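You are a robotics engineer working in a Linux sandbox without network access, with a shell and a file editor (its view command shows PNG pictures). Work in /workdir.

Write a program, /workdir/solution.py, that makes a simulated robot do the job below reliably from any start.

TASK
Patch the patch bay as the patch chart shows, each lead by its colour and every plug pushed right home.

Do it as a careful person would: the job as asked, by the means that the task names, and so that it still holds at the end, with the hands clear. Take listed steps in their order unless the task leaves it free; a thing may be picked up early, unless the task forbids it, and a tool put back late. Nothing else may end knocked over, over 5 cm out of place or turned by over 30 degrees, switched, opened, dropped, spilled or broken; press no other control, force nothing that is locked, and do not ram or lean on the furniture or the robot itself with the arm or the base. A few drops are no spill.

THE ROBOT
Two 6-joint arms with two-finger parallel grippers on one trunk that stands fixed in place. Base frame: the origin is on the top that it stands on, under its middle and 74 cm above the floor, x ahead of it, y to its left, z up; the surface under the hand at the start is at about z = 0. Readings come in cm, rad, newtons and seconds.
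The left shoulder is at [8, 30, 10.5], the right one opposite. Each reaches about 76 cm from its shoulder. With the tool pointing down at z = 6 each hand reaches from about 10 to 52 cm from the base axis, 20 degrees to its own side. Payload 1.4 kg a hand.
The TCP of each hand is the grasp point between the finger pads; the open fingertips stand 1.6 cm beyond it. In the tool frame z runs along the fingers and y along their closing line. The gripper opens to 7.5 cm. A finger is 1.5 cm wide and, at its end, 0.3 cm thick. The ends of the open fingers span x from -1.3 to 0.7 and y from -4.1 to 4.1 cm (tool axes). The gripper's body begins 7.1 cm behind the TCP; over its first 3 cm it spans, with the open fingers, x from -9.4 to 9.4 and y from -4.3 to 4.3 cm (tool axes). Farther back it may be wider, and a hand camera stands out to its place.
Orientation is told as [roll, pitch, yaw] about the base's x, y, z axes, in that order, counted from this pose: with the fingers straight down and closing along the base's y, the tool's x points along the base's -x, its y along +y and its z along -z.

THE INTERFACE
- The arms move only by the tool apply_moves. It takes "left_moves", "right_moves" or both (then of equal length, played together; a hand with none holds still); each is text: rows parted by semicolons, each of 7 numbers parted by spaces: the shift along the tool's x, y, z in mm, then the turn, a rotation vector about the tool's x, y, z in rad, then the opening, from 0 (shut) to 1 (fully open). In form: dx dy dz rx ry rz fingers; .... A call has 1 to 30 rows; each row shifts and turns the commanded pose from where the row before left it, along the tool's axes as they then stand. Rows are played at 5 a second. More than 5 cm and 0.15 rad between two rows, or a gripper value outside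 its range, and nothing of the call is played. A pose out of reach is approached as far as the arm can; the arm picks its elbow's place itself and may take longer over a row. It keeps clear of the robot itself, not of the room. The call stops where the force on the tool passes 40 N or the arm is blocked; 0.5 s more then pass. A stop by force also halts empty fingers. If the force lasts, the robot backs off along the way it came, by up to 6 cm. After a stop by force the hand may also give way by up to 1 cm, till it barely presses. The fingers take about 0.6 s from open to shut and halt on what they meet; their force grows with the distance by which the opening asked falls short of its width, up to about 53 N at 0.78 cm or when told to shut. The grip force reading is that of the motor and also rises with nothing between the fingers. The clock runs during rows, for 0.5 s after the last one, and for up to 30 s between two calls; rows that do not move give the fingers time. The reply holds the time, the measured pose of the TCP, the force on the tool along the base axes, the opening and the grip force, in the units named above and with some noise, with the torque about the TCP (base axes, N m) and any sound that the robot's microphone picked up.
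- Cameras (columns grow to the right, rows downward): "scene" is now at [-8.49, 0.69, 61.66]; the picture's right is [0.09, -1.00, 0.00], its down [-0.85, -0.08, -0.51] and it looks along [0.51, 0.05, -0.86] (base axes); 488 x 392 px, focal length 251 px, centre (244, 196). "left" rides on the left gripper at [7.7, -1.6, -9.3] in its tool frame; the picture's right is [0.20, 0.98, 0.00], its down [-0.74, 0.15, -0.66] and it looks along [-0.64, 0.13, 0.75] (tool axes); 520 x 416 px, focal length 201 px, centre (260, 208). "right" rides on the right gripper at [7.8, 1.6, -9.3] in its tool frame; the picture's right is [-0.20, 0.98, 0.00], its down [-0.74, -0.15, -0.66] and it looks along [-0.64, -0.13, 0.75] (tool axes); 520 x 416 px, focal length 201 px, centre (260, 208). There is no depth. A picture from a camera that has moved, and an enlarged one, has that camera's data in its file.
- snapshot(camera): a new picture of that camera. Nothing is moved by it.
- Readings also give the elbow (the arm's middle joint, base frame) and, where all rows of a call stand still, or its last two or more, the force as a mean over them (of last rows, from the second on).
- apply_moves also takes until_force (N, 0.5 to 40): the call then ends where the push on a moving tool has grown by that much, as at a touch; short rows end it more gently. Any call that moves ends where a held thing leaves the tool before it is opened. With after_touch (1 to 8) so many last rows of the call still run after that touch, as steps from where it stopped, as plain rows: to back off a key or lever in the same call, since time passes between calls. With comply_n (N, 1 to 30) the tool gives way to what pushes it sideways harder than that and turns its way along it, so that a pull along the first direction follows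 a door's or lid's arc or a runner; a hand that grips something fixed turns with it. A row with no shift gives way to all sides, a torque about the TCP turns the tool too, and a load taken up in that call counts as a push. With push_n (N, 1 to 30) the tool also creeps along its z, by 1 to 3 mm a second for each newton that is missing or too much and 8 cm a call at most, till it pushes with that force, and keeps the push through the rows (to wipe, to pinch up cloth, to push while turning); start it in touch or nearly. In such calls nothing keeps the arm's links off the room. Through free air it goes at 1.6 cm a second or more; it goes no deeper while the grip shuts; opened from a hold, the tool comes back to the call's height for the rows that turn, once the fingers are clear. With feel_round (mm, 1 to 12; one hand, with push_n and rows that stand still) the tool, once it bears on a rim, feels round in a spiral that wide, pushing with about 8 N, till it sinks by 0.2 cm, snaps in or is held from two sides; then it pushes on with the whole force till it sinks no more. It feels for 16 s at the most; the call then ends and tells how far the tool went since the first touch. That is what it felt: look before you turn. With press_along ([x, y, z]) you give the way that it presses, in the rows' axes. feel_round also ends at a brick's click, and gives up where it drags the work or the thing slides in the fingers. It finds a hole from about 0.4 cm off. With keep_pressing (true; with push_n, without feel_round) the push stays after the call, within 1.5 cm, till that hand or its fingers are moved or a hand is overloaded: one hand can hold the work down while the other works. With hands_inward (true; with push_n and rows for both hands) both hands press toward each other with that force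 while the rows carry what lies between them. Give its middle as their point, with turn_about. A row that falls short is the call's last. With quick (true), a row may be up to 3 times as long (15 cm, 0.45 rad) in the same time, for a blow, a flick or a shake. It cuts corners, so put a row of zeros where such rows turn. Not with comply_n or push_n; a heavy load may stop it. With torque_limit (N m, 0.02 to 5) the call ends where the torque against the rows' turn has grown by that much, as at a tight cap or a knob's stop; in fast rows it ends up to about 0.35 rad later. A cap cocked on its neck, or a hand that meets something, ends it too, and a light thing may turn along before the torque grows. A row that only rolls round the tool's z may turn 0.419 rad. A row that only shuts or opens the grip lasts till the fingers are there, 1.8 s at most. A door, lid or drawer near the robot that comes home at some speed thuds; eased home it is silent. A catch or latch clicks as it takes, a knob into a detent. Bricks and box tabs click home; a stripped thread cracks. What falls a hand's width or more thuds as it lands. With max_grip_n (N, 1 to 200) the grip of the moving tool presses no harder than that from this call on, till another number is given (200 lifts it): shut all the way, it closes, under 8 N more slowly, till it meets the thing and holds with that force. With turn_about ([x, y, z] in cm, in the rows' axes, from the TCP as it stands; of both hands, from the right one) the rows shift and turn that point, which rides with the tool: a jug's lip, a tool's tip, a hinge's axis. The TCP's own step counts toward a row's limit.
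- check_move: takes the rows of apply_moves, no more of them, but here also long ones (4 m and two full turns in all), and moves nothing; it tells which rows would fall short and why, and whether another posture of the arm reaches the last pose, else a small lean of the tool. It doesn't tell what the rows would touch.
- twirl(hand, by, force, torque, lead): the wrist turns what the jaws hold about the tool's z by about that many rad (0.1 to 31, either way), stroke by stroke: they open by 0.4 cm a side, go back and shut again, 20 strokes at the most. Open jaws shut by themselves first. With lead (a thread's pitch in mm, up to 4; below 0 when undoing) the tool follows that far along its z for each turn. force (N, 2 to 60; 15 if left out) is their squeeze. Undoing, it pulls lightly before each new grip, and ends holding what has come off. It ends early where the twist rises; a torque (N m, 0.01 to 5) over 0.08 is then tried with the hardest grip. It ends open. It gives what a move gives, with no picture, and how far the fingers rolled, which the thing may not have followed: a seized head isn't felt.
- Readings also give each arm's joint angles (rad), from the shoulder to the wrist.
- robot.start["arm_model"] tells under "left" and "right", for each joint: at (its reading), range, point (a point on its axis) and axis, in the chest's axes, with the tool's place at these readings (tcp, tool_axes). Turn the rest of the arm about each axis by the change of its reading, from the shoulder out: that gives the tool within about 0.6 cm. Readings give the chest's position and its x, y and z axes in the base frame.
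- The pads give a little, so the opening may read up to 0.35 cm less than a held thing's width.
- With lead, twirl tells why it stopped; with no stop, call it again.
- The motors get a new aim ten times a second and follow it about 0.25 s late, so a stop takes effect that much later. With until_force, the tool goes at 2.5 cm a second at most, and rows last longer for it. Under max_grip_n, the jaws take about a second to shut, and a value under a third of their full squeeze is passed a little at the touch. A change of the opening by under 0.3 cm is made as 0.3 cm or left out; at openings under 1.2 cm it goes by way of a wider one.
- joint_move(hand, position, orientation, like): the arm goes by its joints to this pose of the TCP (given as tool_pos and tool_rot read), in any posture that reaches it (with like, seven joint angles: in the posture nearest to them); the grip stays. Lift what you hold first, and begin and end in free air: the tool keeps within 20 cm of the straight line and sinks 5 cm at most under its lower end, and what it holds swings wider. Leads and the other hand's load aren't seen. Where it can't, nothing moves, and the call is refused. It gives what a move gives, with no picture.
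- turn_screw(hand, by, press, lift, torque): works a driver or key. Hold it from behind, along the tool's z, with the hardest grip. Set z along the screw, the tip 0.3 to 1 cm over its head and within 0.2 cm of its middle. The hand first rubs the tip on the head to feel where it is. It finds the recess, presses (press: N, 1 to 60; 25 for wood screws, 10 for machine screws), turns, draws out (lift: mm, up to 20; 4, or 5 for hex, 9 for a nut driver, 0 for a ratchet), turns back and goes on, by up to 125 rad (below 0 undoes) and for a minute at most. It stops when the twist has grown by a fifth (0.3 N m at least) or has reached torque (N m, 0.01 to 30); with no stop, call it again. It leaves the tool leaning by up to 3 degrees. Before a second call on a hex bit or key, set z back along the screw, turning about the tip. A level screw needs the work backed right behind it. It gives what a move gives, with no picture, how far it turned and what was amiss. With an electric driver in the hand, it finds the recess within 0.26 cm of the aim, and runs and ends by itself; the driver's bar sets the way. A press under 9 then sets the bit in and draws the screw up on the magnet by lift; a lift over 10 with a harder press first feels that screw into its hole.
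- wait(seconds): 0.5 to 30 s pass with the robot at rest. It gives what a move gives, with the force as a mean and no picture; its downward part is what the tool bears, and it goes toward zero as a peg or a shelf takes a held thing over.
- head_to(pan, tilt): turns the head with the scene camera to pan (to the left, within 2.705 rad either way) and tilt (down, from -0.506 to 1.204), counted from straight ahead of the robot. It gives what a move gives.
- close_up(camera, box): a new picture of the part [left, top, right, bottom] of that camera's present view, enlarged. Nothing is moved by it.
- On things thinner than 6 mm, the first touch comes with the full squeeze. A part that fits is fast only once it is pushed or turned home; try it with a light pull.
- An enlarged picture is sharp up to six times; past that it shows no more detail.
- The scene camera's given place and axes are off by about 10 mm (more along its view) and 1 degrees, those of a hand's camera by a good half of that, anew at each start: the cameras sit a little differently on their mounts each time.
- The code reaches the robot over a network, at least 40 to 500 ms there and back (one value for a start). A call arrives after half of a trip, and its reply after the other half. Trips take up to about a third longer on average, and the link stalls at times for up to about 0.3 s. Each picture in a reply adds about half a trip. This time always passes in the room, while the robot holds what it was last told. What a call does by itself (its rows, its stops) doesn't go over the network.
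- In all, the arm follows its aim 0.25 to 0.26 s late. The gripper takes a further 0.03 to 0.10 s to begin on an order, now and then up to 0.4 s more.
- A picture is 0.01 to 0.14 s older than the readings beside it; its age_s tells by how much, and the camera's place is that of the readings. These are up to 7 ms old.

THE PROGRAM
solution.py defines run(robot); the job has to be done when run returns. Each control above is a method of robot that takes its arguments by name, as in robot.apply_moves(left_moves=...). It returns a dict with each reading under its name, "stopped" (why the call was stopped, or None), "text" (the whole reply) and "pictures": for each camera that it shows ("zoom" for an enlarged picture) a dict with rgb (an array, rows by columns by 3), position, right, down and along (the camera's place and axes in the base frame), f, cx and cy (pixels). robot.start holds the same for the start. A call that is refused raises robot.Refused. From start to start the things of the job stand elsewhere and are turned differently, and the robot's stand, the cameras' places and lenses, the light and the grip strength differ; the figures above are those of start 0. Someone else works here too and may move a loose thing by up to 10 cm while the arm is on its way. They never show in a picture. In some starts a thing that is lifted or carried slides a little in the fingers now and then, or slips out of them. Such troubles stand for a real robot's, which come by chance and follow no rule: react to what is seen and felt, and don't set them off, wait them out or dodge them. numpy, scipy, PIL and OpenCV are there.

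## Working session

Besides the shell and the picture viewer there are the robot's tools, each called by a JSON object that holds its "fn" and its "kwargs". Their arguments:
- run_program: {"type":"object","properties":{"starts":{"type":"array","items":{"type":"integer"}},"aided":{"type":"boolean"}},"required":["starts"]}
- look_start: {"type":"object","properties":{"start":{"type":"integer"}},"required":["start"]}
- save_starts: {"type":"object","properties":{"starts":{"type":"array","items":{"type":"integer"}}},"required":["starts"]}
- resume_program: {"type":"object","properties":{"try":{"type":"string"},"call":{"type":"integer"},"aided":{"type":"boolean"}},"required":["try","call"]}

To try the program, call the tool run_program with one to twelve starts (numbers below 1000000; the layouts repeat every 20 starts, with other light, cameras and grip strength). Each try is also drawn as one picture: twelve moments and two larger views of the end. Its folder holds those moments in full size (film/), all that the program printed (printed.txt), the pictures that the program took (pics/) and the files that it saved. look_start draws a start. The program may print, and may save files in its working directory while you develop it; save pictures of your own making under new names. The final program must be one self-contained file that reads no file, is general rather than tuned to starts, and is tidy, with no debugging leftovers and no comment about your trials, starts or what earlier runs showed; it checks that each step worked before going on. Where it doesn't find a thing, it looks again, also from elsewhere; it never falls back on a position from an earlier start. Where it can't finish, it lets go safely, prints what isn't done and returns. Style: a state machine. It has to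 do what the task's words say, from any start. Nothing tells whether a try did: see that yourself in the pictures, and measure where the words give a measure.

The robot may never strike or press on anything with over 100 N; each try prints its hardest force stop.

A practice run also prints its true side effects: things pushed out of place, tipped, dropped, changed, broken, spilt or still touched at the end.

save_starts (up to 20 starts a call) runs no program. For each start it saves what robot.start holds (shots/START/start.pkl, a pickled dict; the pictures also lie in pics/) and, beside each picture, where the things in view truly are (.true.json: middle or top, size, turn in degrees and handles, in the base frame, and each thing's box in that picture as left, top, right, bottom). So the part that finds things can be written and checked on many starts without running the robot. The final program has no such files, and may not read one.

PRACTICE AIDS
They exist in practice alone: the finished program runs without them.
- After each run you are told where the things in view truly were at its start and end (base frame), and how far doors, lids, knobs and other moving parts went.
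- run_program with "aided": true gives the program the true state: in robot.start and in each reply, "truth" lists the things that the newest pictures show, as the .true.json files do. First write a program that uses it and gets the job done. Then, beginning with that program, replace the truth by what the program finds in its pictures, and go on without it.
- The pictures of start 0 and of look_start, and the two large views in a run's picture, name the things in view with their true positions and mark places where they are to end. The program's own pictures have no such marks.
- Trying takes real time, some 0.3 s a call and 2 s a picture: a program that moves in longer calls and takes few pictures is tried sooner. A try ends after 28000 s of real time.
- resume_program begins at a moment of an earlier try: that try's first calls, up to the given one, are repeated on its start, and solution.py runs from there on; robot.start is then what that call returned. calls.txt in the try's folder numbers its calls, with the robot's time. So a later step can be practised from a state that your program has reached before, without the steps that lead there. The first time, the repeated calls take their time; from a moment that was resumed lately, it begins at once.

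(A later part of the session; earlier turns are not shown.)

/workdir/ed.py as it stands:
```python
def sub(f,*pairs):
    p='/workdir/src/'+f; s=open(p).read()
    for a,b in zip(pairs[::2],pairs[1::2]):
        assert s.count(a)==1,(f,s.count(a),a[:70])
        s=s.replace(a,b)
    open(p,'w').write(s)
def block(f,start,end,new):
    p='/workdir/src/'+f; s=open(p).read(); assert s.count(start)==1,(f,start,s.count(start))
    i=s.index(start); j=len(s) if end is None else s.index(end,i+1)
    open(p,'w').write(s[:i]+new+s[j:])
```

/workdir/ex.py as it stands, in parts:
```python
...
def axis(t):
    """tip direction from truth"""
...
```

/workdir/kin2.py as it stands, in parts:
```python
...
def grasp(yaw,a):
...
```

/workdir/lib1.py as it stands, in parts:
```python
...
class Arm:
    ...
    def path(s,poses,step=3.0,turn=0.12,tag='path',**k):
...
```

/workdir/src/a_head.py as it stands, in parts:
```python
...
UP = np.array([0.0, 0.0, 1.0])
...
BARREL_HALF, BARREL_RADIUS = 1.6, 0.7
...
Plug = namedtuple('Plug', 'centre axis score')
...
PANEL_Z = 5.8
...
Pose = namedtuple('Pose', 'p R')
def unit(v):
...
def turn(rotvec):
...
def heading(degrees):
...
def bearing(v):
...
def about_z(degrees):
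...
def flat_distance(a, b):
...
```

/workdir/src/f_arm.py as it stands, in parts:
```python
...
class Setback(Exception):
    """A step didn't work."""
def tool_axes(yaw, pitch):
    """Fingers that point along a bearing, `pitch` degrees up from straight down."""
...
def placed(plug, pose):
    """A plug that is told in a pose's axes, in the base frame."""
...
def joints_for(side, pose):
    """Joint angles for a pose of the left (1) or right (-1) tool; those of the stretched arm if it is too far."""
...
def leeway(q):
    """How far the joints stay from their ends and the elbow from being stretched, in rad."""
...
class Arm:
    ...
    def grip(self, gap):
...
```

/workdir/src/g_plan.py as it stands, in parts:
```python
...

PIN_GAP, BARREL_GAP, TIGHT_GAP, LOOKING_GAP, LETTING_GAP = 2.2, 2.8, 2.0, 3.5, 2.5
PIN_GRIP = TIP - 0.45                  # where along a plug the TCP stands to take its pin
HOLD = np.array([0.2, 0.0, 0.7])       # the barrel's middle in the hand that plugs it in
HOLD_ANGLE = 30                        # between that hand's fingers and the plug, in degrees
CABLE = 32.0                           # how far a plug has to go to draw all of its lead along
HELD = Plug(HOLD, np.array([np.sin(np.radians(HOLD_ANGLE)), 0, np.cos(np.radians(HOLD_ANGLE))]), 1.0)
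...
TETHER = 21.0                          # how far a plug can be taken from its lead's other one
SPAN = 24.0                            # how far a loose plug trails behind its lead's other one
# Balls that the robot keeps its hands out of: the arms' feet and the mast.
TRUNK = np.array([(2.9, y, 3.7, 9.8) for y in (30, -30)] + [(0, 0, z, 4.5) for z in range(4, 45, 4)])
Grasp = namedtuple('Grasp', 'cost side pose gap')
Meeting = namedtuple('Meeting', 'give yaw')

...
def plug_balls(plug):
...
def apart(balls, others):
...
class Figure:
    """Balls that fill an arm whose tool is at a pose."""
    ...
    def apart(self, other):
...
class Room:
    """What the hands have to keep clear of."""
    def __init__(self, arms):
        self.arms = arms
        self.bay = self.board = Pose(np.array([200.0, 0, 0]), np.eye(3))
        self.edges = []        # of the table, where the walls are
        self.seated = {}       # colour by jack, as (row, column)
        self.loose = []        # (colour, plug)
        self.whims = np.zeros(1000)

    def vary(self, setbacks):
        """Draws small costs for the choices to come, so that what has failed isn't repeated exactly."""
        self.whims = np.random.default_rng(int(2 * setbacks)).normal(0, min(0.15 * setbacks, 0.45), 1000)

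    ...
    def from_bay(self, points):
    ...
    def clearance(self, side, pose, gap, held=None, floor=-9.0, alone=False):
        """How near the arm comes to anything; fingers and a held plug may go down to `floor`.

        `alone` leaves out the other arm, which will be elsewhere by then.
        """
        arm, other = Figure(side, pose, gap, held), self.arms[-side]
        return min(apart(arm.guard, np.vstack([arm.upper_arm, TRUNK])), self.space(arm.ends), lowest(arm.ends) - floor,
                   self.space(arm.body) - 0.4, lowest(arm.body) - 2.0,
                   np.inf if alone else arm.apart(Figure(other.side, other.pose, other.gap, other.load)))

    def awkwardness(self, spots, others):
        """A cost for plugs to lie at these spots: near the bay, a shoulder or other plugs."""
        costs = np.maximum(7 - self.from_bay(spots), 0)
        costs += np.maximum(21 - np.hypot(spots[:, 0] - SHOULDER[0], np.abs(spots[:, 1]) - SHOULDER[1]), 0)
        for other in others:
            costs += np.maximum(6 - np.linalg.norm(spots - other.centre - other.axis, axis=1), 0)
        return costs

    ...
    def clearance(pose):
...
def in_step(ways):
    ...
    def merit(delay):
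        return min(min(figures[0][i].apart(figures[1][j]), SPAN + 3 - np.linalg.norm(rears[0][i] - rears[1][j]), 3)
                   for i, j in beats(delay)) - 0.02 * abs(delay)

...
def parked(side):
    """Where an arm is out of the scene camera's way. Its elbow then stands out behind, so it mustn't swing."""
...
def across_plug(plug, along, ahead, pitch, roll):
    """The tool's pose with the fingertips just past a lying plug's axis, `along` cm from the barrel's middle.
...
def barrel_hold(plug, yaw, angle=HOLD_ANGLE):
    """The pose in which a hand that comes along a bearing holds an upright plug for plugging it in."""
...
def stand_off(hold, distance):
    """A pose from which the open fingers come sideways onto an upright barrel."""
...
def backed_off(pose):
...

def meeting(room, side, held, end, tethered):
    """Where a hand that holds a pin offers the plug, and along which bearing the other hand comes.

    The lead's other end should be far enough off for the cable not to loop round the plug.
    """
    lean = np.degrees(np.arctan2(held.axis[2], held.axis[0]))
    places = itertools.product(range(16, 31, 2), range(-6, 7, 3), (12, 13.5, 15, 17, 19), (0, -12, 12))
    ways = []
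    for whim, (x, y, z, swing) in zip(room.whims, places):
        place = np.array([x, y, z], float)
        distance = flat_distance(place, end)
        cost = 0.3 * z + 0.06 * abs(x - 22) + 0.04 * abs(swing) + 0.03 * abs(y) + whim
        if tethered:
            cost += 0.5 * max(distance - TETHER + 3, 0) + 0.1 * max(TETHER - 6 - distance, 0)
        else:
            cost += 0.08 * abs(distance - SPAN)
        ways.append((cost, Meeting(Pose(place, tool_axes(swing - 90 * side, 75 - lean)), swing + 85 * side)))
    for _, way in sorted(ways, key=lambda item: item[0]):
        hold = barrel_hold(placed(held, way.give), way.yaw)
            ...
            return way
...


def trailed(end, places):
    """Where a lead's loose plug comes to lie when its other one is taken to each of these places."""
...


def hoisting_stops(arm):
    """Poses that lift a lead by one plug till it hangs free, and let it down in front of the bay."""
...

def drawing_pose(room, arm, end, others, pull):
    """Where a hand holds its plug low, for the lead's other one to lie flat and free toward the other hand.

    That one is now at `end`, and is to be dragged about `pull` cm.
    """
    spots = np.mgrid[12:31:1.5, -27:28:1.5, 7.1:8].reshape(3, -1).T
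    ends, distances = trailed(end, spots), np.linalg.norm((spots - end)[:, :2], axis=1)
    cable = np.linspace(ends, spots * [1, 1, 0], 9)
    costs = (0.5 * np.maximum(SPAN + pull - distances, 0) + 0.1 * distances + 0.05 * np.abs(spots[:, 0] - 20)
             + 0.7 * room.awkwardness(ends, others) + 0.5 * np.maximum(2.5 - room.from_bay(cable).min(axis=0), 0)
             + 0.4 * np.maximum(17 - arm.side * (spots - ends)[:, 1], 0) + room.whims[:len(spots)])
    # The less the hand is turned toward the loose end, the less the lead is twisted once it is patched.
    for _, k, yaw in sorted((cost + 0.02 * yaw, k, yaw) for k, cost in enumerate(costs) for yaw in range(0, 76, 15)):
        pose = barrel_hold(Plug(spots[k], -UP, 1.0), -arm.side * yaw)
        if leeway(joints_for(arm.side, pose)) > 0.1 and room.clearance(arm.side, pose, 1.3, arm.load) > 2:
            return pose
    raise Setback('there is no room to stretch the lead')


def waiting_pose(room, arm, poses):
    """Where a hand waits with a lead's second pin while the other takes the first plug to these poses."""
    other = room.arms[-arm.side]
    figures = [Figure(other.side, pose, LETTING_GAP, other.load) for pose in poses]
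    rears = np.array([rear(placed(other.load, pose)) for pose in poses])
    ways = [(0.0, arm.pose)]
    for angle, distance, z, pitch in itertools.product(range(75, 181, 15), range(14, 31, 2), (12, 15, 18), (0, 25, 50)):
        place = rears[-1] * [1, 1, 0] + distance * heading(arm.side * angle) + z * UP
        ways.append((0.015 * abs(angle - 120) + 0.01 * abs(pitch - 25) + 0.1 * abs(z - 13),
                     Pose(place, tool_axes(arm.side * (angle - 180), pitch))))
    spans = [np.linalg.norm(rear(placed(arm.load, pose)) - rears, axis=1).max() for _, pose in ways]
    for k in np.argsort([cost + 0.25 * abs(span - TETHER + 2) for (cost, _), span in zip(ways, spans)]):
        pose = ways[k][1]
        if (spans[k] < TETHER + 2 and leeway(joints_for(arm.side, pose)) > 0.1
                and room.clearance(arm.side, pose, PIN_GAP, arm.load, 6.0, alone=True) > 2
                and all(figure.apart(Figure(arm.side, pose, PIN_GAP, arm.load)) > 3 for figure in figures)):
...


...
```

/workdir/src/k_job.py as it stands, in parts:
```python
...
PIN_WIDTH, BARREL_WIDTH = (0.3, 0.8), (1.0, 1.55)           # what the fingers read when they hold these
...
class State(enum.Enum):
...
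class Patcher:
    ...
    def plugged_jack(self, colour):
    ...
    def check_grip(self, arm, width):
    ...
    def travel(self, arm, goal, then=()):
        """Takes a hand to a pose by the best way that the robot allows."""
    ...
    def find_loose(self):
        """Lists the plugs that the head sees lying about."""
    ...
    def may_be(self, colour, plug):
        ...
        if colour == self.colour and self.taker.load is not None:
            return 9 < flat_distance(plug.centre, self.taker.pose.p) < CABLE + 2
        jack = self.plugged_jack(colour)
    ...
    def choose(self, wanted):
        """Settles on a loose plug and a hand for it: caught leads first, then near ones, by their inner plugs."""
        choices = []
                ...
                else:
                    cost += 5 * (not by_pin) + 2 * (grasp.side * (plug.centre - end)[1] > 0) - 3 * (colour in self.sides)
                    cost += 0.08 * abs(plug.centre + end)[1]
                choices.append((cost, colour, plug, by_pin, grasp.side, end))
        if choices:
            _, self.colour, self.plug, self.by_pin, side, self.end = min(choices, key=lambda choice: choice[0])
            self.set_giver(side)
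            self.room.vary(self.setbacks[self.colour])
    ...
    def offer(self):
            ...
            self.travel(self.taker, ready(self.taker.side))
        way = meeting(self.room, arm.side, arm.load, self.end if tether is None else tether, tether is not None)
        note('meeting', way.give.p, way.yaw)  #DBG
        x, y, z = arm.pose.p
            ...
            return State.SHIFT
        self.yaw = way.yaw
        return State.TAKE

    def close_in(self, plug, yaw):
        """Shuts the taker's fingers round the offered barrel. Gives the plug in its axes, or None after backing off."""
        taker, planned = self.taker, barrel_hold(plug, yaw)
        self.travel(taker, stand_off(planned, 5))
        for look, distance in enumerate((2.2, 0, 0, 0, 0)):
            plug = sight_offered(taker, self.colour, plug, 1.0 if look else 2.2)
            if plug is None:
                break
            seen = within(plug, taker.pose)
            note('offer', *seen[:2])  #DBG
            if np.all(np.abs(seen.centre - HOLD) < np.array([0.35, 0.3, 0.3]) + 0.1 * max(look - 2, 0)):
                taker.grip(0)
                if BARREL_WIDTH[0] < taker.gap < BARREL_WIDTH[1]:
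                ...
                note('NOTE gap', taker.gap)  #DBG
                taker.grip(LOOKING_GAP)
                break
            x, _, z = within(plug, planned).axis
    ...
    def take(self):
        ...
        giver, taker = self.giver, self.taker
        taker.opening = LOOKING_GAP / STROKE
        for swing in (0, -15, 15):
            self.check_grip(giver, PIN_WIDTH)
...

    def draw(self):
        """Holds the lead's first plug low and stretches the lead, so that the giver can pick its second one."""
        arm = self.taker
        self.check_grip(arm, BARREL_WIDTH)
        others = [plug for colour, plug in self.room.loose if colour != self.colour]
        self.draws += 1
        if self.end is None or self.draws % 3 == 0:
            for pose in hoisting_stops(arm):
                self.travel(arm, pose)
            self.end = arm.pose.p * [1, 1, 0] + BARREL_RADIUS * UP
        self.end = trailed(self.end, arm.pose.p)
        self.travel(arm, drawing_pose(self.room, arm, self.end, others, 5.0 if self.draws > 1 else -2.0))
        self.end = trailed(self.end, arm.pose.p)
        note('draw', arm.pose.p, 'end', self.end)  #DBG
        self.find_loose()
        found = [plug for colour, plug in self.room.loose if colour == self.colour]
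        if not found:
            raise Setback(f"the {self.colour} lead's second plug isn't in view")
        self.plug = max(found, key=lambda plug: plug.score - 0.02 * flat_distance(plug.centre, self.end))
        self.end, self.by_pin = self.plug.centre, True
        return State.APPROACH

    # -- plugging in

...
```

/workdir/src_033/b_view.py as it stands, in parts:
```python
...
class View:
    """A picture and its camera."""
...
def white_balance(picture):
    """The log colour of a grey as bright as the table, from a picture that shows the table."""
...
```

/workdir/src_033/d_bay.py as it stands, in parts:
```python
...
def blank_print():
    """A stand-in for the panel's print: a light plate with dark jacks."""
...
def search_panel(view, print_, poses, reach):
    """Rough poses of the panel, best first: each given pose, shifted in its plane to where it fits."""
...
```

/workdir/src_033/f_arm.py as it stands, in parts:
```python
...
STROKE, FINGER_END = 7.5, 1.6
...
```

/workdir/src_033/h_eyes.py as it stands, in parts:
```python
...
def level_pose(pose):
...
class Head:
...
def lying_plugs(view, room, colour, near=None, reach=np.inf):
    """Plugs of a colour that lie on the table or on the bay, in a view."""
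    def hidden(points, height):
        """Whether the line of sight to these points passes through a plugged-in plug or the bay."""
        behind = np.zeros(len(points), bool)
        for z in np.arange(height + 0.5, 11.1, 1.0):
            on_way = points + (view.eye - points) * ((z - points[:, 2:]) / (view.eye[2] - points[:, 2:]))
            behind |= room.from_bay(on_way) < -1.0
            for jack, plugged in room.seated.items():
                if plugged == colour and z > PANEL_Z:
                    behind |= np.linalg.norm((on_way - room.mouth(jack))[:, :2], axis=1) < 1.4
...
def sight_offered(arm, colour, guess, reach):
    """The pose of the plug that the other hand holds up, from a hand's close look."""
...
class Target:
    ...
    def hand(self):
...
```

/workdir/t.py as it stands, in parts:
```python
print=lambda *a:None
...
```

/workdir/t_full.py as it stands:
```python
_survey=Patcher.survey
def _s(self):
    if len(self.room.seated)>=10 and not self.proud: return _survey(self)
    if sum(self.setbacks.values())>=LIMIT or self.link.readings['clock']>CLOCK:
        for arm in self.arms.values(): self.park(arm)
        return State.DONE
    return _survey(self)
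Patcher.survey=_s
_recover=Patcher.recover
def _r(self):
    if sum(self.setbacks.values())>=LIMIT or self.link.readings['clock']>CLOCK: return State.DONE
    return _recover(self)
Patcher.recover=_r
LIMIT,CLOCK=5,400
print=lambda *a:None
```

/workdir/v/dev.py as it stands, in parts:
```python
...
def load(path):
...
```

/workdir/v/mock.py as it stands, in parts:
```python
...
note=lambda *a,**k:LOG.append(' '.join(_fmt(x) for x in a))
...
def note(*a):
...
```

```bash
cd /workdir && grep -n "allowed" -B3 -A12 src/c_plug.py | sed -n 1,90p; grep -n "swings_back" -B2 -A8 src_033/*.py | head -60; cat sm.py
```

```text
39-    return barrel * alone * (0.55 + 0.2 * cable + 0.17 * stands_out - 0.2 * coloured + 0.08 * (behind - ahead))
40-
41-
42:def find_plugs(view, colour, point, normal, axes, allowed, least=0.4, apart=0.7):
43:    """Plugs whose barrels lie in a plane, best first. `allowed` tells where to look in it."""
44-    like = view.likeness(colour)
45-    scale = view.f / np.linalg.norm(point - view.eye)
46-    width = max(2, int(0.5 * scale))
47-    solid = (cv2.blur(like, (width, width)) > 0.7) & (apart * cv2.blur(like, (7 * width, 7 * width)) < 0.5)
48-    stride = max(1, int(0.14 * scale))
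49-    uv = np.argwhere(solid[::stride, ::stride])[:, ::-1] * stride
50-    centres = view.on_plane(uv, point, normal)
51:    centres = centres[allowed(centres) & ((centres - view.eye) @ view.axes[2] > 0)]
52-    if not len(centres):
53-        return []
54-    scores = np.vstack([plug_scores(view, like, centres[i:i + 200], axes, apart)
55-                        for i in range(0, len(centres), 200)])
56-    found = []
57-    for i in np.argsort(-scores.max(axis=1)):
58-        if scores[i].max() < least:
59-            break
60-        if all(np.linalg.norm(centres[i] - other.centre) > 1.3 + abs(unit(centres[i] - other.centre) @ other.axis)
61-               for other in found):
62-            found.append(Plug(centres[i], axes[scores[i].argmax()], float(scores[i].max())))
63-    return found
src_033/k_job.py-188-                    middle = np.mean([other.centre for other in plugs], axis=0)
src_033/k_job.py-189-                    # The lead's bend turns with the plug. Its other end has to come round in front of the bay.
src_033/k_job.py:190:                    swings_back = grasp.side * (middle - plug.centre) @ np.cross(plug.axis, UP) > 0
src_033/k_job.py:191:                    cost += (3 if not by_pin else 2 * swings_back) + 0.08 * abs(middle[1])
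src_033/k_job.py-192-                    cost += 6 * len(self.open_jacks(colour)) - 3 * (colour in self.handled)
src_033/k_job.py-193-                choices.append((cost, colour, plug, by_pin, self.arms[grasp.side]))
src_033/k_job.py-194-        if choices:
src_033/k_job.py-195-            _, self.colour, self.plug, self.by_pin, self.giver = min(choices, key=lambda choice: choice[0])
src_033/k_job.py-196-            self.jack = self.open_jacks(self.colour)[0]
src_033/k_job.py-197-        return bool(choices)
src_033/k_job.py-198-
src_033/k_job.py-199-    def search(self):
#!/usr/bin/env python3
"""one-line-per-pick summary of logs"""
import sys,glob,re
for d in sorted(glob.glob('/workdir/runs/%s_start*'%sys.argv[1])):
    try: L=open(d+'/log.txt').read().split('\n')
    except Exception: print(d,'no log'); continue
    print('##',d.split('/')[-1]); cur=''; pic=0; ok=0
    for l in L:
        w=l.split()
        if l.startswith('  pic'): pic=int(w[1])
        elif l.startswith('====='):
            if w[1]=='APPROACH':
                if cur: print(cur)
                cur=' t%.0f #%d %s'%(float(w[-1]),pic+1,w[2])
            elif w[1] in('FREE','SHIFT','OFFER','TAKE','ENTER','PRESS','REGRIP','REVISIT','SEARCH','DRAW','PULL','AIM'): cur+=' '+w[1][:2]+w[1][2]*(w[1][0]=='R')
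            if w[1]=='ENTER': cur=cur[:-3]+'%s%s#%d EN'%(w[3][1:],w[4][:-1],pic+1)
        elif l.startswith('SETBACK'): cur+=' !!#%d '%pic+l[8:100]
        elif l.startswith('free'): cur+='(%s)'%w[-1]
        elif l.startswith('press'): cur+=' %s%s:%s'%(w[1],'s'*('snap' in l),w[-1])
        elif l.startswith('released'): cur+=' OK '+w[1]; ok+=1
        elif l.startswith('jack') and cur.rstrip('.').endswith('EN'): cur+='.'
        elif l.startswith('NOTE'): cur+=' <'+l[5:]+'>'
    print(cur); print(' seated',ok)
```

```bash
cd /workdir && python3 - <<'E'
from ed import *
sub('g_plan.py',
'''SPAN = 24.0                            # how far a loose plug trails behind its lead's other one
''','''TAUT = 27.0                            # how far it can be before the lead is strained
SPAN = 13.0                            # how far a loose plug trails behind: the cable is bent like a hairpin
''',
'SPAN + 3 - np.linalg.norm(rears','TAUT - np.linalg.norm(rears',
'''        """A cost for plugs to lie at these spots: near the bay, a shoulder or other plugs."""
        costs = np.maximum(7 - self.from_bay(spots), 0)
''','''        """A cost for plugs to lie at these spots: near the bay, a shoulder or other plugs, or far out."""
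        costs = np.maximum(7 - self.from_bay(spots), 0) + 0.2 * np.maximum(np.abs(spots[:, 1]) - 18, 0)
''',
'''        arm, other = Figure(side, pose, gap, held), self.arms[-side]
''','''        arm = Figure(side, pose, gap, held)
''',
'''np.inf if alone else arm.apart(Figure(other.side, other.pose, other.gap, other.load)))
''','''np.inf if alone else arm.apart(self.figure(-side)))

    def figure(self, side):
        arm = self.arms[side]
        return Figure(side, arm.pose, arm.gap, arm.load)
''',
"Meeting = namedtuple('Meeting', 'give yaw')","Meeting = namedtuple('Meeting', 'give yaw')")
block('g_plan.py','def meeting(','def trailed(','''def meeting(room, side, held, tether):
    """Where a hand that holds a pin offers the plug, and along which bearing the other hand comes.

    A free lead is offered on the giver's side, which leaves the taker a way to drag it. With one that
    is tethered, the cable should neither be slack enough to loop round the plug nor lean toward the taker.
    """
    lean = np.degrees(np.arctan2(held.axis[2], held.axis[0]))
    places = itertools.product(range(16, 31, 2), range(-15, 16, 3), (12, 13.5, 15, 17, 19), (0, -12, 12), (85, 70, 55))
    ways = []
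    for whim, (x, y, z, swing, across) in zip(room.whims, places):
        place, yaw = np.array([x, y, z], float), swing + across * side
        cost = 0.3 * z + 0.06 * abs(x - 21) + 0.04 * abs(swing) + 0.015 * (85 - across) + whim
        if tether is None:
            cost += 0.1 * abs(y - 9 * side)
        else:
            distance = flat_distance(place, tether)
            cost += 0.5 * max(distance - TETHER + 3, 0) + 0.1 * max(TETHER - 6 - distance, 0) + 0.02 * abs(y)
            cost += 0.03 * max(abs(yaw - bearing(tether - place)) - 65, 0)
        ways.append((cost, place, swing, yaw))
    for _, place, swing, yaw in sorted(ways, key=lambda way: way[0]):
        give = Pose(place, tool_axes(swing - 90 * side, 75 - lean))
        hold = barrel_hold(placed(held, give), yaw)
        poses = [(side, give), (side, backed_off(give)), (-side, hold), (-side, stand_off(hold, 5))]
        if all(leeway(joints_for(s, pose)) > 0.15 and room.clearance(s, pose, LOOKING_GAP, alone=True) > 1.8 for s, pose in poses):
            return Meeting(give, yaw)
    raise Setback('there is no room to hand the plug over')


''')
block('g_plan.py','def drawing_pose(','def waiting_pose(','''def drawing_pose(room, arm, end, others, pull):
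    """Where a hand drags its plug, low, for the lead's other one to trail flat and free toward the other hand.

    That one is now about at `end`, and is to be dragged some `pull` cm.
    """
    side, spots = arm.side, np.mgrid[12:33:1.5, -27:28:1.5, 7.1:8].reshape(3, -1).T
    ends, distances = trailed(end, spots), np.linalg.norm((spots - end)[:, :2], axis=1)
    cable = np.linspace(ends, spots * [1, 1, 0], 9)
    costs = (0.4 * np.maximum(SPAN + pull - distances, 0) + 0.05 * distances + 0.7 * room.awkwardness(ends, others)
             + 0.5 * np.maximum(3.5 - room.from_bay(cable).min(axis=0), 0)
             + 0.4 * np.maximum(0.8 * SPAN - side * (spots - ends)[:, 1], 0) + room.whims[:len(spots)])
    best = (np.inf, None)
    for k in np.argsort(costs):
        if costs[k] > best[0]:
            break
        away = bearing(ends[k] - spots[k])
        picks = [across_plug(Plug(ends[k], heading(away + swing), 1.0), PIN_GRIP, 1, 0, 0) for swing in (0, -25, 25)]
        if any(leeway(joints_for(-side, pick)) < 0.05 or room.clearance(-side, pick, PIN_GAP, alone=True) < 0 for pick in picks):
            continue
        pickers = [Figure(-side, pick, PIN_GAP) for pick in picks]
        # The less the hand is turned toward the loose end, the less the lead is twisted once it is patched.
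        for yaw, pitch in itertools.product(range(15, 91, 15), (HOLD_ANGLE, HOLD_ANGLE + 15)):
            axes = tool_axes(-side * yaw, pitch)
            pose = Pose(spots[k] - axes @ HOLD, axes)
            if leeway(joints_for(side, pose)) > 0.1 and room.clearance(side, pose, 1.3, arm.load) > 1.8:
                figure = Figure(side, pose, 1.3, arm.load)
                cost = costs[k] + 0.01 * yaw + 0.5 * max(4 - min(figure.apart(picker) for picker in pickers), 0)
                best = min(best, (cost, pose), key=lambda item: item[0])
    if best[1] is None:
        raise Setback('there is no room to stretch the lead')
    return best[1]


''')
sub('g_plan.py','self.whims = np.zeros(1000)','self.whims = np.zeros(WHIMS)','0.45), 1000)','0.45), WHIMS)',
"# Balls that the robot keeps","WHIMS = 4000                           # the most choices that one decision has\n# Balls that the robot keeps")
sub('h_eyes.py','''    def hidden(points, height):
        """Whether the line of sight to these points passes through a plugged-in plug or the bay."""
        behind = np.zeros(len(points), bool)
''','''    def hidden(points, height):
        """Whether the line of sight to these points passes through a hand that holds a plug, a plugged-in plug or the bay."""
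        behind, sights = np.zeros(len(points), bool), unit(points - view.eye)
        for side, arm in room.arms.items():
            if arm.load is not None:
                for *middle, radius in np.vstack([room.figure(side).body, plug_balls(placed(arm.load, arm.pose)) + [0, 0, 0, 1.2]]):
                    behind |= np.linalg.norm(np.cross(sights, middle - view.eye), axis=1) < 0.9 * radius
''')
sub('k_job.py',
'return 9 < flat_distance(plug.centre, self.taker.pose.p) < CABLE + 2','return flat_distance(plug.centre, self.taker.pose.p) < CABLE',
'''caught leads first, then near ones, by their inner plugs."""''','''caught leads first, then near ones."""''',
'''                    cost += 5 * (not by_pin) + 2 * (grasp.side * (plug.centre - end)[1] > 0) - 3 * (colour in self.sides)
                    cost += 0.08 * abs(plug.centre + end)[1]
                choices.append((cost, colour, plug, by_pin, grasp.side, end))
        if choices:
            _, self.colour, self.plug, self.by_pin, side, self.end = min(choices, key=lambda choice: choice[0])
''','''                    # The lead's bend turns with the plug, and its other end should not come round toward the bay.
                    swings_back = grasp.side * (end - plug.centre) @ np.cross(plug.axis, UP) > 0
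                    cost += 5 * (not by_pin) + 2 * swings_back - 3 * (colour in self.sides) + 0.08 * abs(plug.centre + end)[1]
                choices.append((cost, colour, plug, by_pin, grasp.side))
        if choices:
            _, self.colour, self.plug, self.by_pin, side = min(choices, key=lambda choice: choice[0])
''',
'''        way = meeting(self.room, arm.side, arm.load, self.end if tether is None else tether, tether is not None)
''','''        way = meeting(self.room, arm.side, arm.load, tether)
''',
'''        self.yaw = way.yaw
        return State.TAKE''','''        self.yaw, self.end = way.yaw, way.give.p * [1, 1, 0] + BARREL_RADIUS * UP
        return State.TAKE''',
'''        taker, planned = self.taker, barrel_hold(plug, yaw)
        self.travel(taker, stand_off(planned, 5))
        for look, distance in enumerate((2.2, 0, 0, 0, 0)):
            plug = sight_offered(taker, self.colour, plug, 1.0 if look else 2.2)
            if plug is None:
                break
''','''        taker, planned = self.taker, barrel_hold(plug, yaw)
        # Wide fingers pass a cable that leans aside, but would take in one that hangs down again.
        taker.opening, gap = WIDE_GAP / STROKE, LOOKING_GAP if self.plugged_jack(self.colour) is None else WIDE_GAP - 1
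        self.travel(taker, stand_off(planned, 5))
        for look, distance in enumerate((2.2, 0, 0, 0, 0)):
            plug = sight_offered(taker, self.colour, plug, 1.0 if look else 2.8)
            if plug is None:
                break
            taker.opening = gap / STROKE
''','''                taker.grip(LOOKING_GAP)
                break''','''                taker.grip(gap)
                break''',
'''        taker.opening = LOOKING_GAP / STROKE
        for swing in (0, -15, 15):''','''        for swing in (0, -15, 15):''')
sub('g_plan.py','PIN_GAP, BARREL_GAP, TIGHT_GAP, LOOKING_GAP, LETTING_GAP = 2.2, 2.8, 2.0, 3.5, 2.5','PIN_GAP, BARREL_GAP, TIGHT_GAP, LOOKING_GAP, WIDE_GAP, LETTING_GAP = 2.2, 2.8, 2.0, 3.5, 6.0, 2.5')
block('k_job.py','    def draw(self):','    # -- plugging in','''    def draw(self):
        """Drags the lead's first plug along the table, so that the giver can pick its second one."""
        arm = self.taker
        self.check_grip(arm, BARREL_WIDTH)
        others = [plug for colour, plug in self.room.loose if colour != self.colour]
        self.draws += 1
        if self.end is None or self.draws % 3 == 0:
            for pose in hoisting_stops(arm):
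                self.travel(arm, pose)
            self.end = arm.pose.p * [1, 1, 0] + BARREL_RADIUS * UP
        unseen = flat_distance(self.end, arm.pose.p) < 3
        self.travel(arm, drawing_pose(self.room, arm, self.end, others, 8.0 if unseen else 5.0))
        self.end = trailed(self.end, arm.pose.p)
        note('draw', arm.pose.p, round(bearing(arm.pose.R[:, 2])), 'end', self.end)  #DBG
        self.find_loose()
        likely = Plug(self.end, heading(bearing(self.end - arm.pose.p)), 0.0)
        self.plug = max([plug for colour, plug in self.room.loose if colour == self.colour], default=likely,
                        key=lambda plug: plug.score - 0.02 * flat_distance(plug.centre, self.end))
        self.end, self.by_pin = self.plug.centre, True
        return State.APPROACH

''')
E
cp t_full.py t.py; ./build.sh t.py && time python3 v/mock.py "[1,2,3,4,13,15]" 0.1 2>&1 | tail -30
```

```text
1 1555 48s Not done: green in back jack 5, green in front jack 2 [('TAKE: a move was cut short: the force', 4), ("PICK: the green plug isn't under the hand", 4), ('The red plug has come out of its jack.', 3), ('The white plug has come out of its jack.', 2)]
2 718 22s All leads are patched. [('TAKE: a move was cut short: the force', 2), ("PICK: the red plug isn't under the hand", 1), ("PICK: the white plug isn't under the hand", 1)]
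3 807 39s All leads are patched. [("PICK: the yellow plug isn't under the hand", 1), ("PICK: the left hand hasn't got the white plug: its fingers a", 1), ("PICK: the white plug isn't under the hand", 1), ("PICK: the green plug isn't under the hand", 1)]
4 687 24s All leads are patched. [("PICK: the yellow plug isn't under the hand", 1), ("TAKE: the right hand doesn't get round the blue plug", 1), ('TAKE: a move was cut short: the force', 1)]
13 740 17s All leads are patched. [("PICK: the yellow plug isn't under the hand", 2), ('DRAW: a move was cut short: the force', 1), ('The yellow plug has come out of its jack.', 1), ("PICK: the red plug isn't under the hand", 1)]
15 850 26s All leads are patched. [('DRAW: there is no room to stretch the lead', 6), ('TAKE: a move was cut short: the force', 1), ("PICK: the left hand hasn't got the blue plug: its fingers ar", 1), ("PICK: the blue plug isn't under the hand", 1)]
Counter({'APPROACH': 114, 'PICK': 113, 'SURVEY': 83, 'OFFER': 75, 'TAKE': 75, 'PRESS': 73, 'AIM': 72, 'ENTER': 72, 'RELEASE': 72, 'DRAW': 47, 'RECOVER': 43, 'SHIFT': 22, 'FREE': 7, 'SET_UP': 6, 'REGRIP': 4, 'REVISIT': 3, 'PULL': 3})
[[ 1.34  3.23  7.89 11.3  11.38]
 [16.47 17.07 18.9  21.8  25.21]]
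real	2m56.282s
user	2m54.254s
sys	0m0.429s
```

```bash
cd /workdir && cat v/mock.py | tail -40; cat > v/t27.py <<'E'
exec(open('/workdir/v/dev.py').read())
class A: pass
out=[]
for n in range(20):
    fs=glob.glob(f'shots/{n}/pics/*scene*.true.json')
    t=json.load(open(fs[0])); t=t if isinstance(t,list) else t.get('things',t)
    if n==0: print([ (x.get('name'),x.keys()) for x in t][:2])
    bay=[x for x in t if 'bay' in x['name'] and 'chart' not in x['name']][0]
    for side in (1,-1):
        T=A(); T.side=-side; G=A(); G.side=side; G.pose=parked(side); G.gap=T.gap=1.3; G.load=None; T.load=HELD; T.pose=parked(-side)
        room=Room({side:G,-side:T}); room.edges=[(42,0),(-90,0)]; room.board=Pose(np.array([57.,0,13.5]),turn([0,.45,0]))
        yaw=(bay['yaw']+45)%90-45
        room.bay=Pose(np.array([*bay['centre'][:2],5.8]),about_z(yaw))
        held=Plug(np.array([-PIN_GRIP,0,0.9]),np.array([1.,0,0]),1)
        t0=time.time(); m=meeting(room,side,held,None); T.pose=barrel_hold(placed(held,m.give),m.yaw); end=m.give.p*[1,1,0]+0.7*UP; t1=time.time()
        try:
            p=drawing_pose(room,T,end,[],8.0); e=trailed(end,p.p)
            print(n,side,'bay',room.bay.p[:2].round(0),round(yaw),'meet',m.give.p,m.yaw,'draw',p.p.round(0),round(bearing(p.R[:,2])),round(np.degrees(np.arccos(-p.R[2,2]))),'B',e[:2].round(0),round(float(room.from_bay(e)),1),'%.1f %.1f'%(t1-t0,time.time()-t1))
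        except Setback as x: print(n,side,x)
E
python3 v/t27.py
```

```text
    sp=max(np.linalg.norm(rear(placed(a.load,x))-rear(placed(b.load,y))) for x,y in zip(pa,pb))
    note('instep',len(pa),ap,sp); STAT.append((ap,sp)); return w
def go(n,seed,fail):
    global lying_plugs,sight_lying,sight_offered,match_patches
    m=Mock(n,seed,fail); J=m.J=Patcher(m)
    T=json.load(open(glob.glob('/workdir/shots/%d/pics/*scene*.true.json'%n)[0]))['things']
    P=[(t['name'].split()[0],Plug(np.array(t['centre'])-1.05*heading(ang(t)),heading(ang(t)),0.9)) for t in T if t['name'].endswith(' plug')]
    def lp(view,room,colour,near=None,reach=np.inf):
        L=[p for c,p in P if c==colour]
        if colour==J.colour and J.taker.load is not None: L=[Plug(J.end*[1,1,0]+0.7*UP,unit((J.end-J.taker.pose.p)*[1,1,0]),0.9)]
        return [] if m.bad() else L
    lying_plugs=lp
    sight_lying=lambda arm,c,g:None if m.bad() else g
    sight_offered=lambda arm,c,g,r:None if m.bad() else g
    def fb(self,print_,patches,last=None):
        f='/workdir/v/bay%d.pkl'%n
        if not os.path.exists(f):
            poses = [Pose(np.array([32, 0, PANEL_Z]), about_z(a)) for a in range(-45, 46, 3)]
            pickle.dump(tuple(level_pose(search_panel(self.look(), blank_print(), poses, 16)[0])),open(f,'wb'))
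        return Pose(*pickle.load(open(f,'rb'))),self.lens
    Head.find_bay=fb
    match_patches=lambda *a:(0,0,np.array([0.9 if m.rnd.random()<0.01 else 0.1]))
    Head.read_chart=lambda self:({'red':(0,2),'blue':(1,0),'yellow':(2,4),'green':(4,1),'white':(5,3)},Pose(np.array([58.,0,13.5]),turn([0,.45,0])))
    def meas(self): self.views=[1]; self.seen=True
    Held.measure=meas
    Target.search=lambda self:not m.bad()
    def look(self,held=None):
        if held: held.seen=not m.bad()
        return not m.bad()
    Target.look=look
    J.run(); open('/tmp/mock%d.log'%n,'w').write('\n'.join(LOG)); LOG.clear(); return m.r['clock']
def ang(t):
    a=[v for k,v in t.items() if 'turn' in k or 'yaw' in k][0]-90
    return a if np.cos(np.radians(a))<0 else a+180
if __name__=='__main__':
    print_=print
    for n in eval(sys.argv[1]):
        out=[]; print=lambda *a:out.append(' '.join(map(str,a))); t=time.time()
        c=go(n,n,float(sys.argv[2])); print_(n,round(c),'%.0fs'%(time.time()-t),out[-1][:150], Counter(o[:60] for o in out[1:-1]).most_common(4))
    print_(SEEN); print_(np.percentile(STAT,[0,5,50,95,100],axis=0).T)
[('red lead', dict_keys(['name', 'centre', 'corners', 'top_z', 'box'])), ('red plug', dict_keys(['name', 'centre', 'size', 'yaw', 'tilt', 'foot_top_z', 'box']))]Traceback (most recent call last):
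  File "/workdir/v/t27.py", line 8, in <module>
    bay=[x for x in t if 'bay' in x['name'] and 'chart' not in x['name']][0]
        ~~~~~~~~~~~~~~~~~~~~~~~~~~~~~~~~~~~~~~~~~~~~~~~~~~~~~~~~~~~~~~~~~^^^
IndexError: list index out of range
```

```bash
cd /workdir && python3 - <<'E'
import re
s=open('v/t27.py').read()
a=s.index("    fs=glob"); b=s.index("    for side in (1,-1):")
s=s[:a]+"""    f='/workdir/v/bay%d.pkl'%n
    if not os.path.exists(f):
        st=pickle.load(open(f'shots/{n}/start.pkl','rb')); pic=st['pictures']['scene']; v=View(pic,white_balance(pic))
        pickle.dump(tuple(level_pose(search_panel(v,blank_print(),[Pose(np.array([32, 0, PANEL_Z]), about_z(a)) for a in range(-45, 46, 3)],16)[0])),open(f,'wb'))
    bay=Pose(*pickle.load(open(f,'rb'))); yaw=bearing(bay.R[:,0])
"""+s[b:]
s=s.replace("        yaw=(bay['yaw']+45)%90-45\n","").replace("room.bay=Pose(np.array([*bay['centre'][:2],5.8]),about_z(yaw))","room.bay=bay")
open('v/t27.py','w').write(s)
E
python3 v/t27.py; grep -n -B12 "no room to stretch" /tmp/mock15.log | grep -v " mv " | head -30
```

```text
0 1 bay [38.  0.] 0 meet [24.  9. 12.] 85 draw [12. -9.  8.] 15 45 B [19.  2.] 12.6 0.0 1.7
0 -1 bay [38.  0.] 0 meet [20. -9. 12.] -85 draw [24. 12.  8.] -90 45 B [22. -0.] 9.9 0.0 2.6
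1 1 bay [39. -4.] -6 meet [24.  9. 12.] 85 draw [12. -9.  8.] 15 45 B [19.  2.] 13.4 0.0 1.9
1 -1 bay [39. -4.] -6 meet [20. -9. 12.] -85 draw [24. 12.  8.] -90 45 B [22. -0.] 10.6 0.0 3.1
2 1 bay [35. -1.] 9 meet [24.  9. 12.] 85 draw [12. -9.  8.] 15 45 B [19.  2.] 8.4 0.0 0.9
2 -1 bay [35. -1.] 9 meet [20. -9. 12.] -85 draw [20. 18.  8.] -90 45 B [20.  5.] 7.1 0.0 1.6
3 1 bay [38. -0.] 12 meet [24.  9. 12.] 85 draw [12. -9.  8.] 15 45 B [19.  2.] 11.9 0.0 2.0
3 -1 bay [38. -0.] 12 meet [20. -9. 12.] -85 draw [24. 12.  8.] -90 45 B [22. -0.] 9.8 0.0 2.3
4 1 bay [36. -5.] -9 meet [24.  9. 12.] 85 draw [12. -9.  8.] 15 45 B [19.  2.] 10.9 0.0 1.1
4 -1 bay [36. -5.] -9 meet [20. -9. 12.] -85 draw [24. 12.  8.] -90 45 B [22. -0.] 8.0 0.0 2.6
5 1 bay [31. -1.] -3 meet [24.  9. 12.] 85 draw [ 12. -14.   8.] 15 45 B [18. -2.] 6.5 0.0 0.2
5 -1 bay [31. -1.] -3 meet [20. -9. 12.] -85 draw [18. 20.  8.] -90 45 B [19.  7.] 6.0 0.0 0.9
6 1 bay [25. 10.] 15 meet [28.  9. 17.] 85 draw [ 25. -24.   8.] 60 45 B [ 26. -11.] 7.2 0.3 0.7
6 -1 bay [25. 10.] 15 meet [20. -9. 12.] -85 draw [13.  5.  8.] -30 30 B [19. -7.] 3.8 0.0 0.3
7 1 bay [39.  0.] -15 meet [24.  9. 12.] 85 draw [12. -9.  8.] 15 45 B [19.  2.] 12.5 0.0 1.4
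7 -1 bay [39.  0.] -15 meet [20. -9. 12.] -85 draw [24. 12.  8.] -90 45 B [22. -0.] 9.5 0.0 3.1
8 1 bay [37.  1.] 9 meet [24.  9. 12.] 85 draw [12. -9.  8.] 15 45 B [19.  2.] 11.1 0.0 1.6
8 -1 bay [37.  1.] 9 meet [20. -9. 12.] -85 draw [24. 12.  8.] -90 45 B [22. -0.] 8.9 0.0 2.1
9 1 bay [29.  7.] 12 meet [28.  9. 17.] 85 draw [ 22. -27.   8.] 60 45 B [ 24. -14.] 7.1 0.4 0.5
9 -1 bay [29.  7.] 12 meet [20. -9. 12.] -85 draw [13.  5.  8.] -30 30 B [19. -7.] 6.4 0.0 1.0
10 1 bay [30.  1.] -6 meet [24.  9. 12.] 85 draw [ 12. -14.   8.] 15 45 B [18. -2.] 5.4 0.0 0.1
10 -1 bay [30.  1.] -6 meet [20. -9. 12.] -85 draw [18. 20.  8.] -90 45 B [19.  7.] 5.3 0.0 0.6
11 1 there is no room to stretch the lead
11 -1 bay [30.  0.] -18 meet [20. -9. 12.] -85 draw [18. 20.  8.] -90 45 B [19.  7.] 6.1 0.0 0.7
12 1 bay [33.  3.] 6 meet [24.  9. 12.] 85 draw [12. -9.  8.] 15 45 B [19.  2.] 7.6 0.0 0.6
12 -1 bay [33.  3.] 6 meet [20. -9. 12.] -85 draw [18. 18.  8.] -90 45 B [19.  5.] 7.2 0.0 1.5
13 1 bay [31. -0.] -3 meet [24.  9. 12.] 85 draw [ 12. -14.   8.] 15 45 B [18. -2.] 6.0 0.0 0.2
13 -1 bay [31. -0.] -3 meet [20. -9. 12.] -85 draw [18. 20.  8.] -90 45 B [19.  7.] 5.5 0.0 0.8
14 1 bay [33. -1.] 15 meet [24.  9. 12.] 85 draw [ 12. -12.   8.] 15 45 B [18. -1.] 7.6 0.0 0.5
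14 -1 bay [33. -1.] 15 meet [20. -9. 12.] -85 draw [13.  5.  8.] -30 30 B [19. -7.] 8.4 0.0 1.3
15 1 there is no room to stretch the lead
15 -1 bay [29. -6.] -6 meet [ 24. -12.  12.] -97 draw [27. 27.  8.] -45 45 B [26. 14.] 6.0 0.1 0.4
16 1 bay [31. -3.] 0 meet [24.  9. 12.] 85 draw [ 12. -14.   8.] 15 45 B [18. -2.] 6.7 0.0 0.3
16 -1 bay [31. -3.] 0 meet [20. -9. 12.] -85 draw [18. 18.  8.] -90 45 B [19.  5.] 5.6 0.0 1.0
17 1 there is no room to stretch the lead
17 -1 bay [29.  2.] 6 meet [20. -9. 12.] -85 draw [ 32. -15.   8.] -90 30 B [20. -9.] 2.9 0.0 1.0
18 1 bay [34.  2.] 15 meet [24.  9. 12.] 85 draw [12. -9.  8.] 15 45 B [19.  2.] 7.4 0.0 0.8
18 -1 bay [34.  2.] 15 meet [20. -9. 12.] -85 draw [18. 18.  8.] -90 45 B [19.  5.] 6.5 0.0 1.4
19 1 bay [36. -1.] 12 meet [24.  9. 12.] 85 draw [12. -9.  8.] 15 45 B [19.  2.] 9.4 0.0 1.2
19 -1 bay [36. -1.] 12 meet [20. -9. 12.] -85 draw [22. 15.  8.] -90 45 B [21.  2.] 7.1 0.0 1.8
68-grasp True -2.90 left [24.04 15.49  1.6 ] [ 0.  0. -1.] 2.20 bias [0. 0. 0.]
69-hover (((0.00 0.00 0.00) -153 0.90) ((2.00 -3.90 0.00) -153 0.90))
70-===== PICK red (0 4) 159.50
71-grasp True -2.90 left [24.04 15.49  1.6 ] [ 0.  0. -1.] 2.20 bias [0. 0. 0.]
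72-grasp True -2.90 left [24.04 15.49  1.6 ] [ 0.  0. -1.] 2.20 bias [0. 0. 0.]
73-===== OFFER red (0 4) 165.50
74-meeting [26.  9. 12.] 85
75-===== TAKE red (0 4) 170.60
76-offer [-3.24 -0.07  3.6 ] [ 0.51 -0.    0.86]
77-offer [-1.24  0.16  1.79] [0.5  0.   0.87]
78-offer [ 0.1  -0.03  0.42] [ 0.49 -0.    0.87]
79-===== DRAW red (0 4) 188.30
80:SETBACK DRAW there is no room to stretch the lead
81-===== RECOVER red (0 4) 188.30
82-===== DRAW red (0 4) 190.10
83:SETBACK DRAW there is no room to stretch the lead
--
194-grasp True -2.70 left [18.92 29.42  1.58] [-0.14  0.14 -0.98] 2.20 bias [0. 0. 0.]
195-hover (((0.00 0.00 0.00) -166 0.90) ((0.70 -4.40 0.00) -166 0.90))
196-===== PICK white (1 4) 453.40
197-grasp True -2.70 left [18.92 29.42  1.58] [-0.14  0.14 -0.98] 2.20 bias [0. 0. 0.]
198-grasp True -2.70 left [18.92 29.42  1.58] [-0.14  0.14 -0.98] 2.20 bias [0. 0. 0.]
199-===== OFFER white (1 4) 459.40
200-meeting [26.  9. 12.] 85
201-===== TAKE white (1 4) 467.00
202-offer [-4.06 -0.29  3.25] [ 0.49 -0.01  0.87]
203-offer [-1.24  0.16  1.79] [0.5  0.   0.87]
204-offer [ 0.1  -0.03  0.42] [ 0.49 -0.    0.87]
205-===== DRAW white (1 4) 484.50
206:SETBACK DRAW there is no room to stretch the lead
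```

```bash
cd /workdir && python3 - <<'E'
from ed import *
sub('g_plan.py','''            cost += 0.1 * abs(y - 9 * side)
''','''            cost += 0.06 * abs(y - 9 * side) + 0.2 * max(9 - room.from_bay(place * [1, 1, 0]), 0)
''','itertools.product(range(16, 31, 2), range(-15, 16, 3)','itertools.product(range(14, 31, 2), range(-15, 16, 3)',
'WHIMS = 4000 ','WHIMS = 5000 ',
'''        if any(leeway(joints_for(-side, pick)) < 0.05 or room.clearance(-side, pick, PIN_GAP, alone=True) < 0 for pick in picks):
            continue
        pickers''','''        costs[k] += sum(leeway(joints_for(-side, pick)) < 0.05 or room.clearance(-side, pick, PIN_GAP, alone=True) < 0 for pick in picks)
        pickers''')
E
python3 v/t27.py
```

```text
0 1 bay [38.  0.] 0 meet [24.  9. 12.] 85 draw [12. -9.  8.] 15 45 B [19.  2.] 12.6 0.1 1.7
0 -1 bay [38.  0.] 0 meet [20. -9. 12.] -85 draw [24. 12.  8.] -90 45 B [22. -0.] 9.9 0.1 2.7
1 1 bay [39. -4.] -6 meet [24.  9. 12.] 85 draw [12. -9.  8.] 15 45 B [19.  2.] 13.4 0.1 1.8
1 -1 bay [39. -4.] -6 meet [20. -9. 12.] -85 draw [24. 12.  8.] -90 45 B [22. -0.] 10.6 0.1 3.0
2 1 bay [35. -1.] 9 meet [ 20. -12.  12.] 85 draw [ 30. -27.   8.] 90 45 B [ 23. -16.] 7.4 0.1 1.0
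2 -1 bay [35. -1.] 9 meet [20. -9. 12.] -85 draw [20. 18.  8.] -90 45 B [20.  5.] 7.1 0.1 1.7
3 1 bay [38. -0.] 12 meet [24.  9. 12.] 85 draw [12. -9.  8.] 15 45 B [19.  2.] 11.9 0.1 2.0
3 -1 bay [38. -0.] 12 meet [20. -9. 12.] -85 draw [24. 12.  8.] -90 45 B [22. -0.] 9.8 0.1 2.2
4 1 bay [36. -5.] -9 meet [24.  9. 12.] 85 draw [12. -9.  8.] 15 45 B [19.  2.] 10.9 0.1 1.1
4 -1 bay [36. -5.] -9 meet [20. -9. 12.] -85 draw [24. 12.  8.] -90 45 B [22. -0.] 8.0 0.1 2.8
5 1 bay [31. -1.] -3 meet [24.  9. 12.] 85 draw [ 12. -14.   8.] 15 45 B [18. -2.] 6.5 0.2 0.2
5 -1 bay [31. -1.] -3 meet [20. -9. 12.] -85 draw [18. 20.  8.] -90 45 B [19.  7.] 6.0 0.1 1.2
6 1 bay [25. 10.] 15 meet [ 24. -12.  17.] 70 draw [ 22. -27.   8.] 60 45 B [ 24. -14.] 9.5 0.8 0.8
6 -1 bay [25. 10.] 15 meet [20. -9. 12.] -85 draw [13.  5.  8.] -30 30 B [19. -7.] 3.8 0.1 0.7
7 1 bay [39.  0.] -15 meet [24.  9. 12.] 85 draw [12. -9.  8.] 15 45 B [19.  2.] 12.5 0.1 1.5
7 -1 bay [39.  0.] -15 meet [20. -9. 12.] -85 draw [24. 12.  8.] -90 45 B [22. -0.] 9.5 0.1 3.3
8 1 bay [37.  1.] 9 meet [24.  9. 12.] 85 draw [12. -9.  8.] 15 45 B [19.  2.] 11.1 0.1 1.7
8 -1 bay [37.  1.] 9 meet [20. -9. 12.] -85 draw [24. 12.  8.] -90 45 B [22. -0.] 8.9 0.1 2.2
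9 1 bay [29.  7.] 12 meet [ 22. -15.  12.] 67 draw [ 27. -27.   8.] 90 45 B [ 22. -15.] 8.6 0.5 0.8
9 -1 bay [29.  7.] 12 meet [20. -9. 12.] -85 draw [13.  5.  8.] -30 30 B [19. -7.] 6.4 0.1 1.1
10 1 bay [30.  1.] -6 meet [24.  9. 12.] 85 draw [ 12. -14.   8.] 15 45 B [18. -2.] 5.4 0.2 0.3
10 -1 bay [30.  1.] -6 meet [20. -9. 12.] -85 draw [18. 20.  8.] -90 45 B [19.  7.] 5.3 0.1 1.2
11 1 bay [30.  0.] -18 meet [24.  9. 12.] 85 draw [12. -9.  8.] 15 45 B [19.  2.] 4.4 0.2 0.4
11 -1 bay [30.  0.] -18 meet [20. -9. 12.] -85 draw [18. 20.  8.] -90 45 B [19.  7.] 6.1 0.2 1.2
12 1 bay [33.  3.] 6 meet [ 20. -12.  12.] 85 draw [ 32. -27.   8.] 90 45 B [ 24. -17.] 7.1 0.2 1.1
12 -1 bay [33.  3.] 6 meet [20. -9. 12.] -85 draw [18. 18.  8.] -90 45 B [19.  5.] 7.2 0.1 1.6
13 1 bay [31. -0.] -3 meet [24.  9. 12.] 85 draw [ 12. -14.   8.] 15 45 B [18. -2.] 6.0 0.2 0.3
13 -1 bay [31. -0.] -3 meet [20. -9. 12.] -85 draw [18. 20.  8.] -90 45 B [19.  7.] 5.5 0.1 1.4
14 1 bay [33. -1.] 15 meet [ 20. -12.  12.] 85 draw [ 30. -27.   8.] 90 45 B [ 23. -16.] 7.1 0.1 1.2
14 -1 bay [33. -1.] 15 meet [20. -9. 12.] -85 draw [13.  5.  8.] -30 30 B [19. -7.] 8.4 0.1 1.8
15 1 bay [29. -6.] -6 meet [24.  9. 12.] 85 draw [ 12. -14.   8.] 15 45 B [18. -2.] 4.4 0.2 0.7
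15 -1 bay [29. -6.] -6 meet [20. -3. 12.] -97 draw [27. 27.  8.] -45 45 B [24. 15.] 6.1 0.3 1.3
16 1 bay [31. -3.] 0 meet [24.  9. 12.] 85 draw [ 12. -14.   8.] 15 45 B [18. -2.] 6.7 0.2 0.3
16 -1 bay [31. -3.] 0 meet [20. -9. 12.] -85 draw [18. 18.  8.] -90 45 B [19.  5.] 5.6 0.1 1.5
17 1 bay [29.  2.] 6 meet [24.  9. 12.] 85 draw [ 12. -14.   8.] 15 45 B [18. -2.] 4.3 0.3 0.8
17 -1 bay [29.  2.] 6 meet [20. -9. 12.] -85 draw [13.  5.  8.] -30 30 B [19. -7.] 3.7 0.1 1.7
18 1 bay [34.  2.] 15 meet [ 20. -12.  12.] 85 draw [ 32. -27.   8.] 90 45 B [ 24. -17.] 7.9 0.1 1.1
18 -1 bay [34.  2.] 15 meet [20. -9. 12.] -85 draw [18. 18.  8.] -90 45 B [19.  5.] 6.5 0.1 1.6
19 1 bay [36. -1.] 12 meet [ 20. -12.  12.] 85 draw [ 32. -27.   8.] 90 45 B [ 24. -17.] 8.7 0.2 1.1
19 -1 bay [36. -1.] 12 meet [20. -9. 12.] -85 draw [22. 15.  8.] -90 45 B [21.  2.] 7.1 0.1 2.2
```

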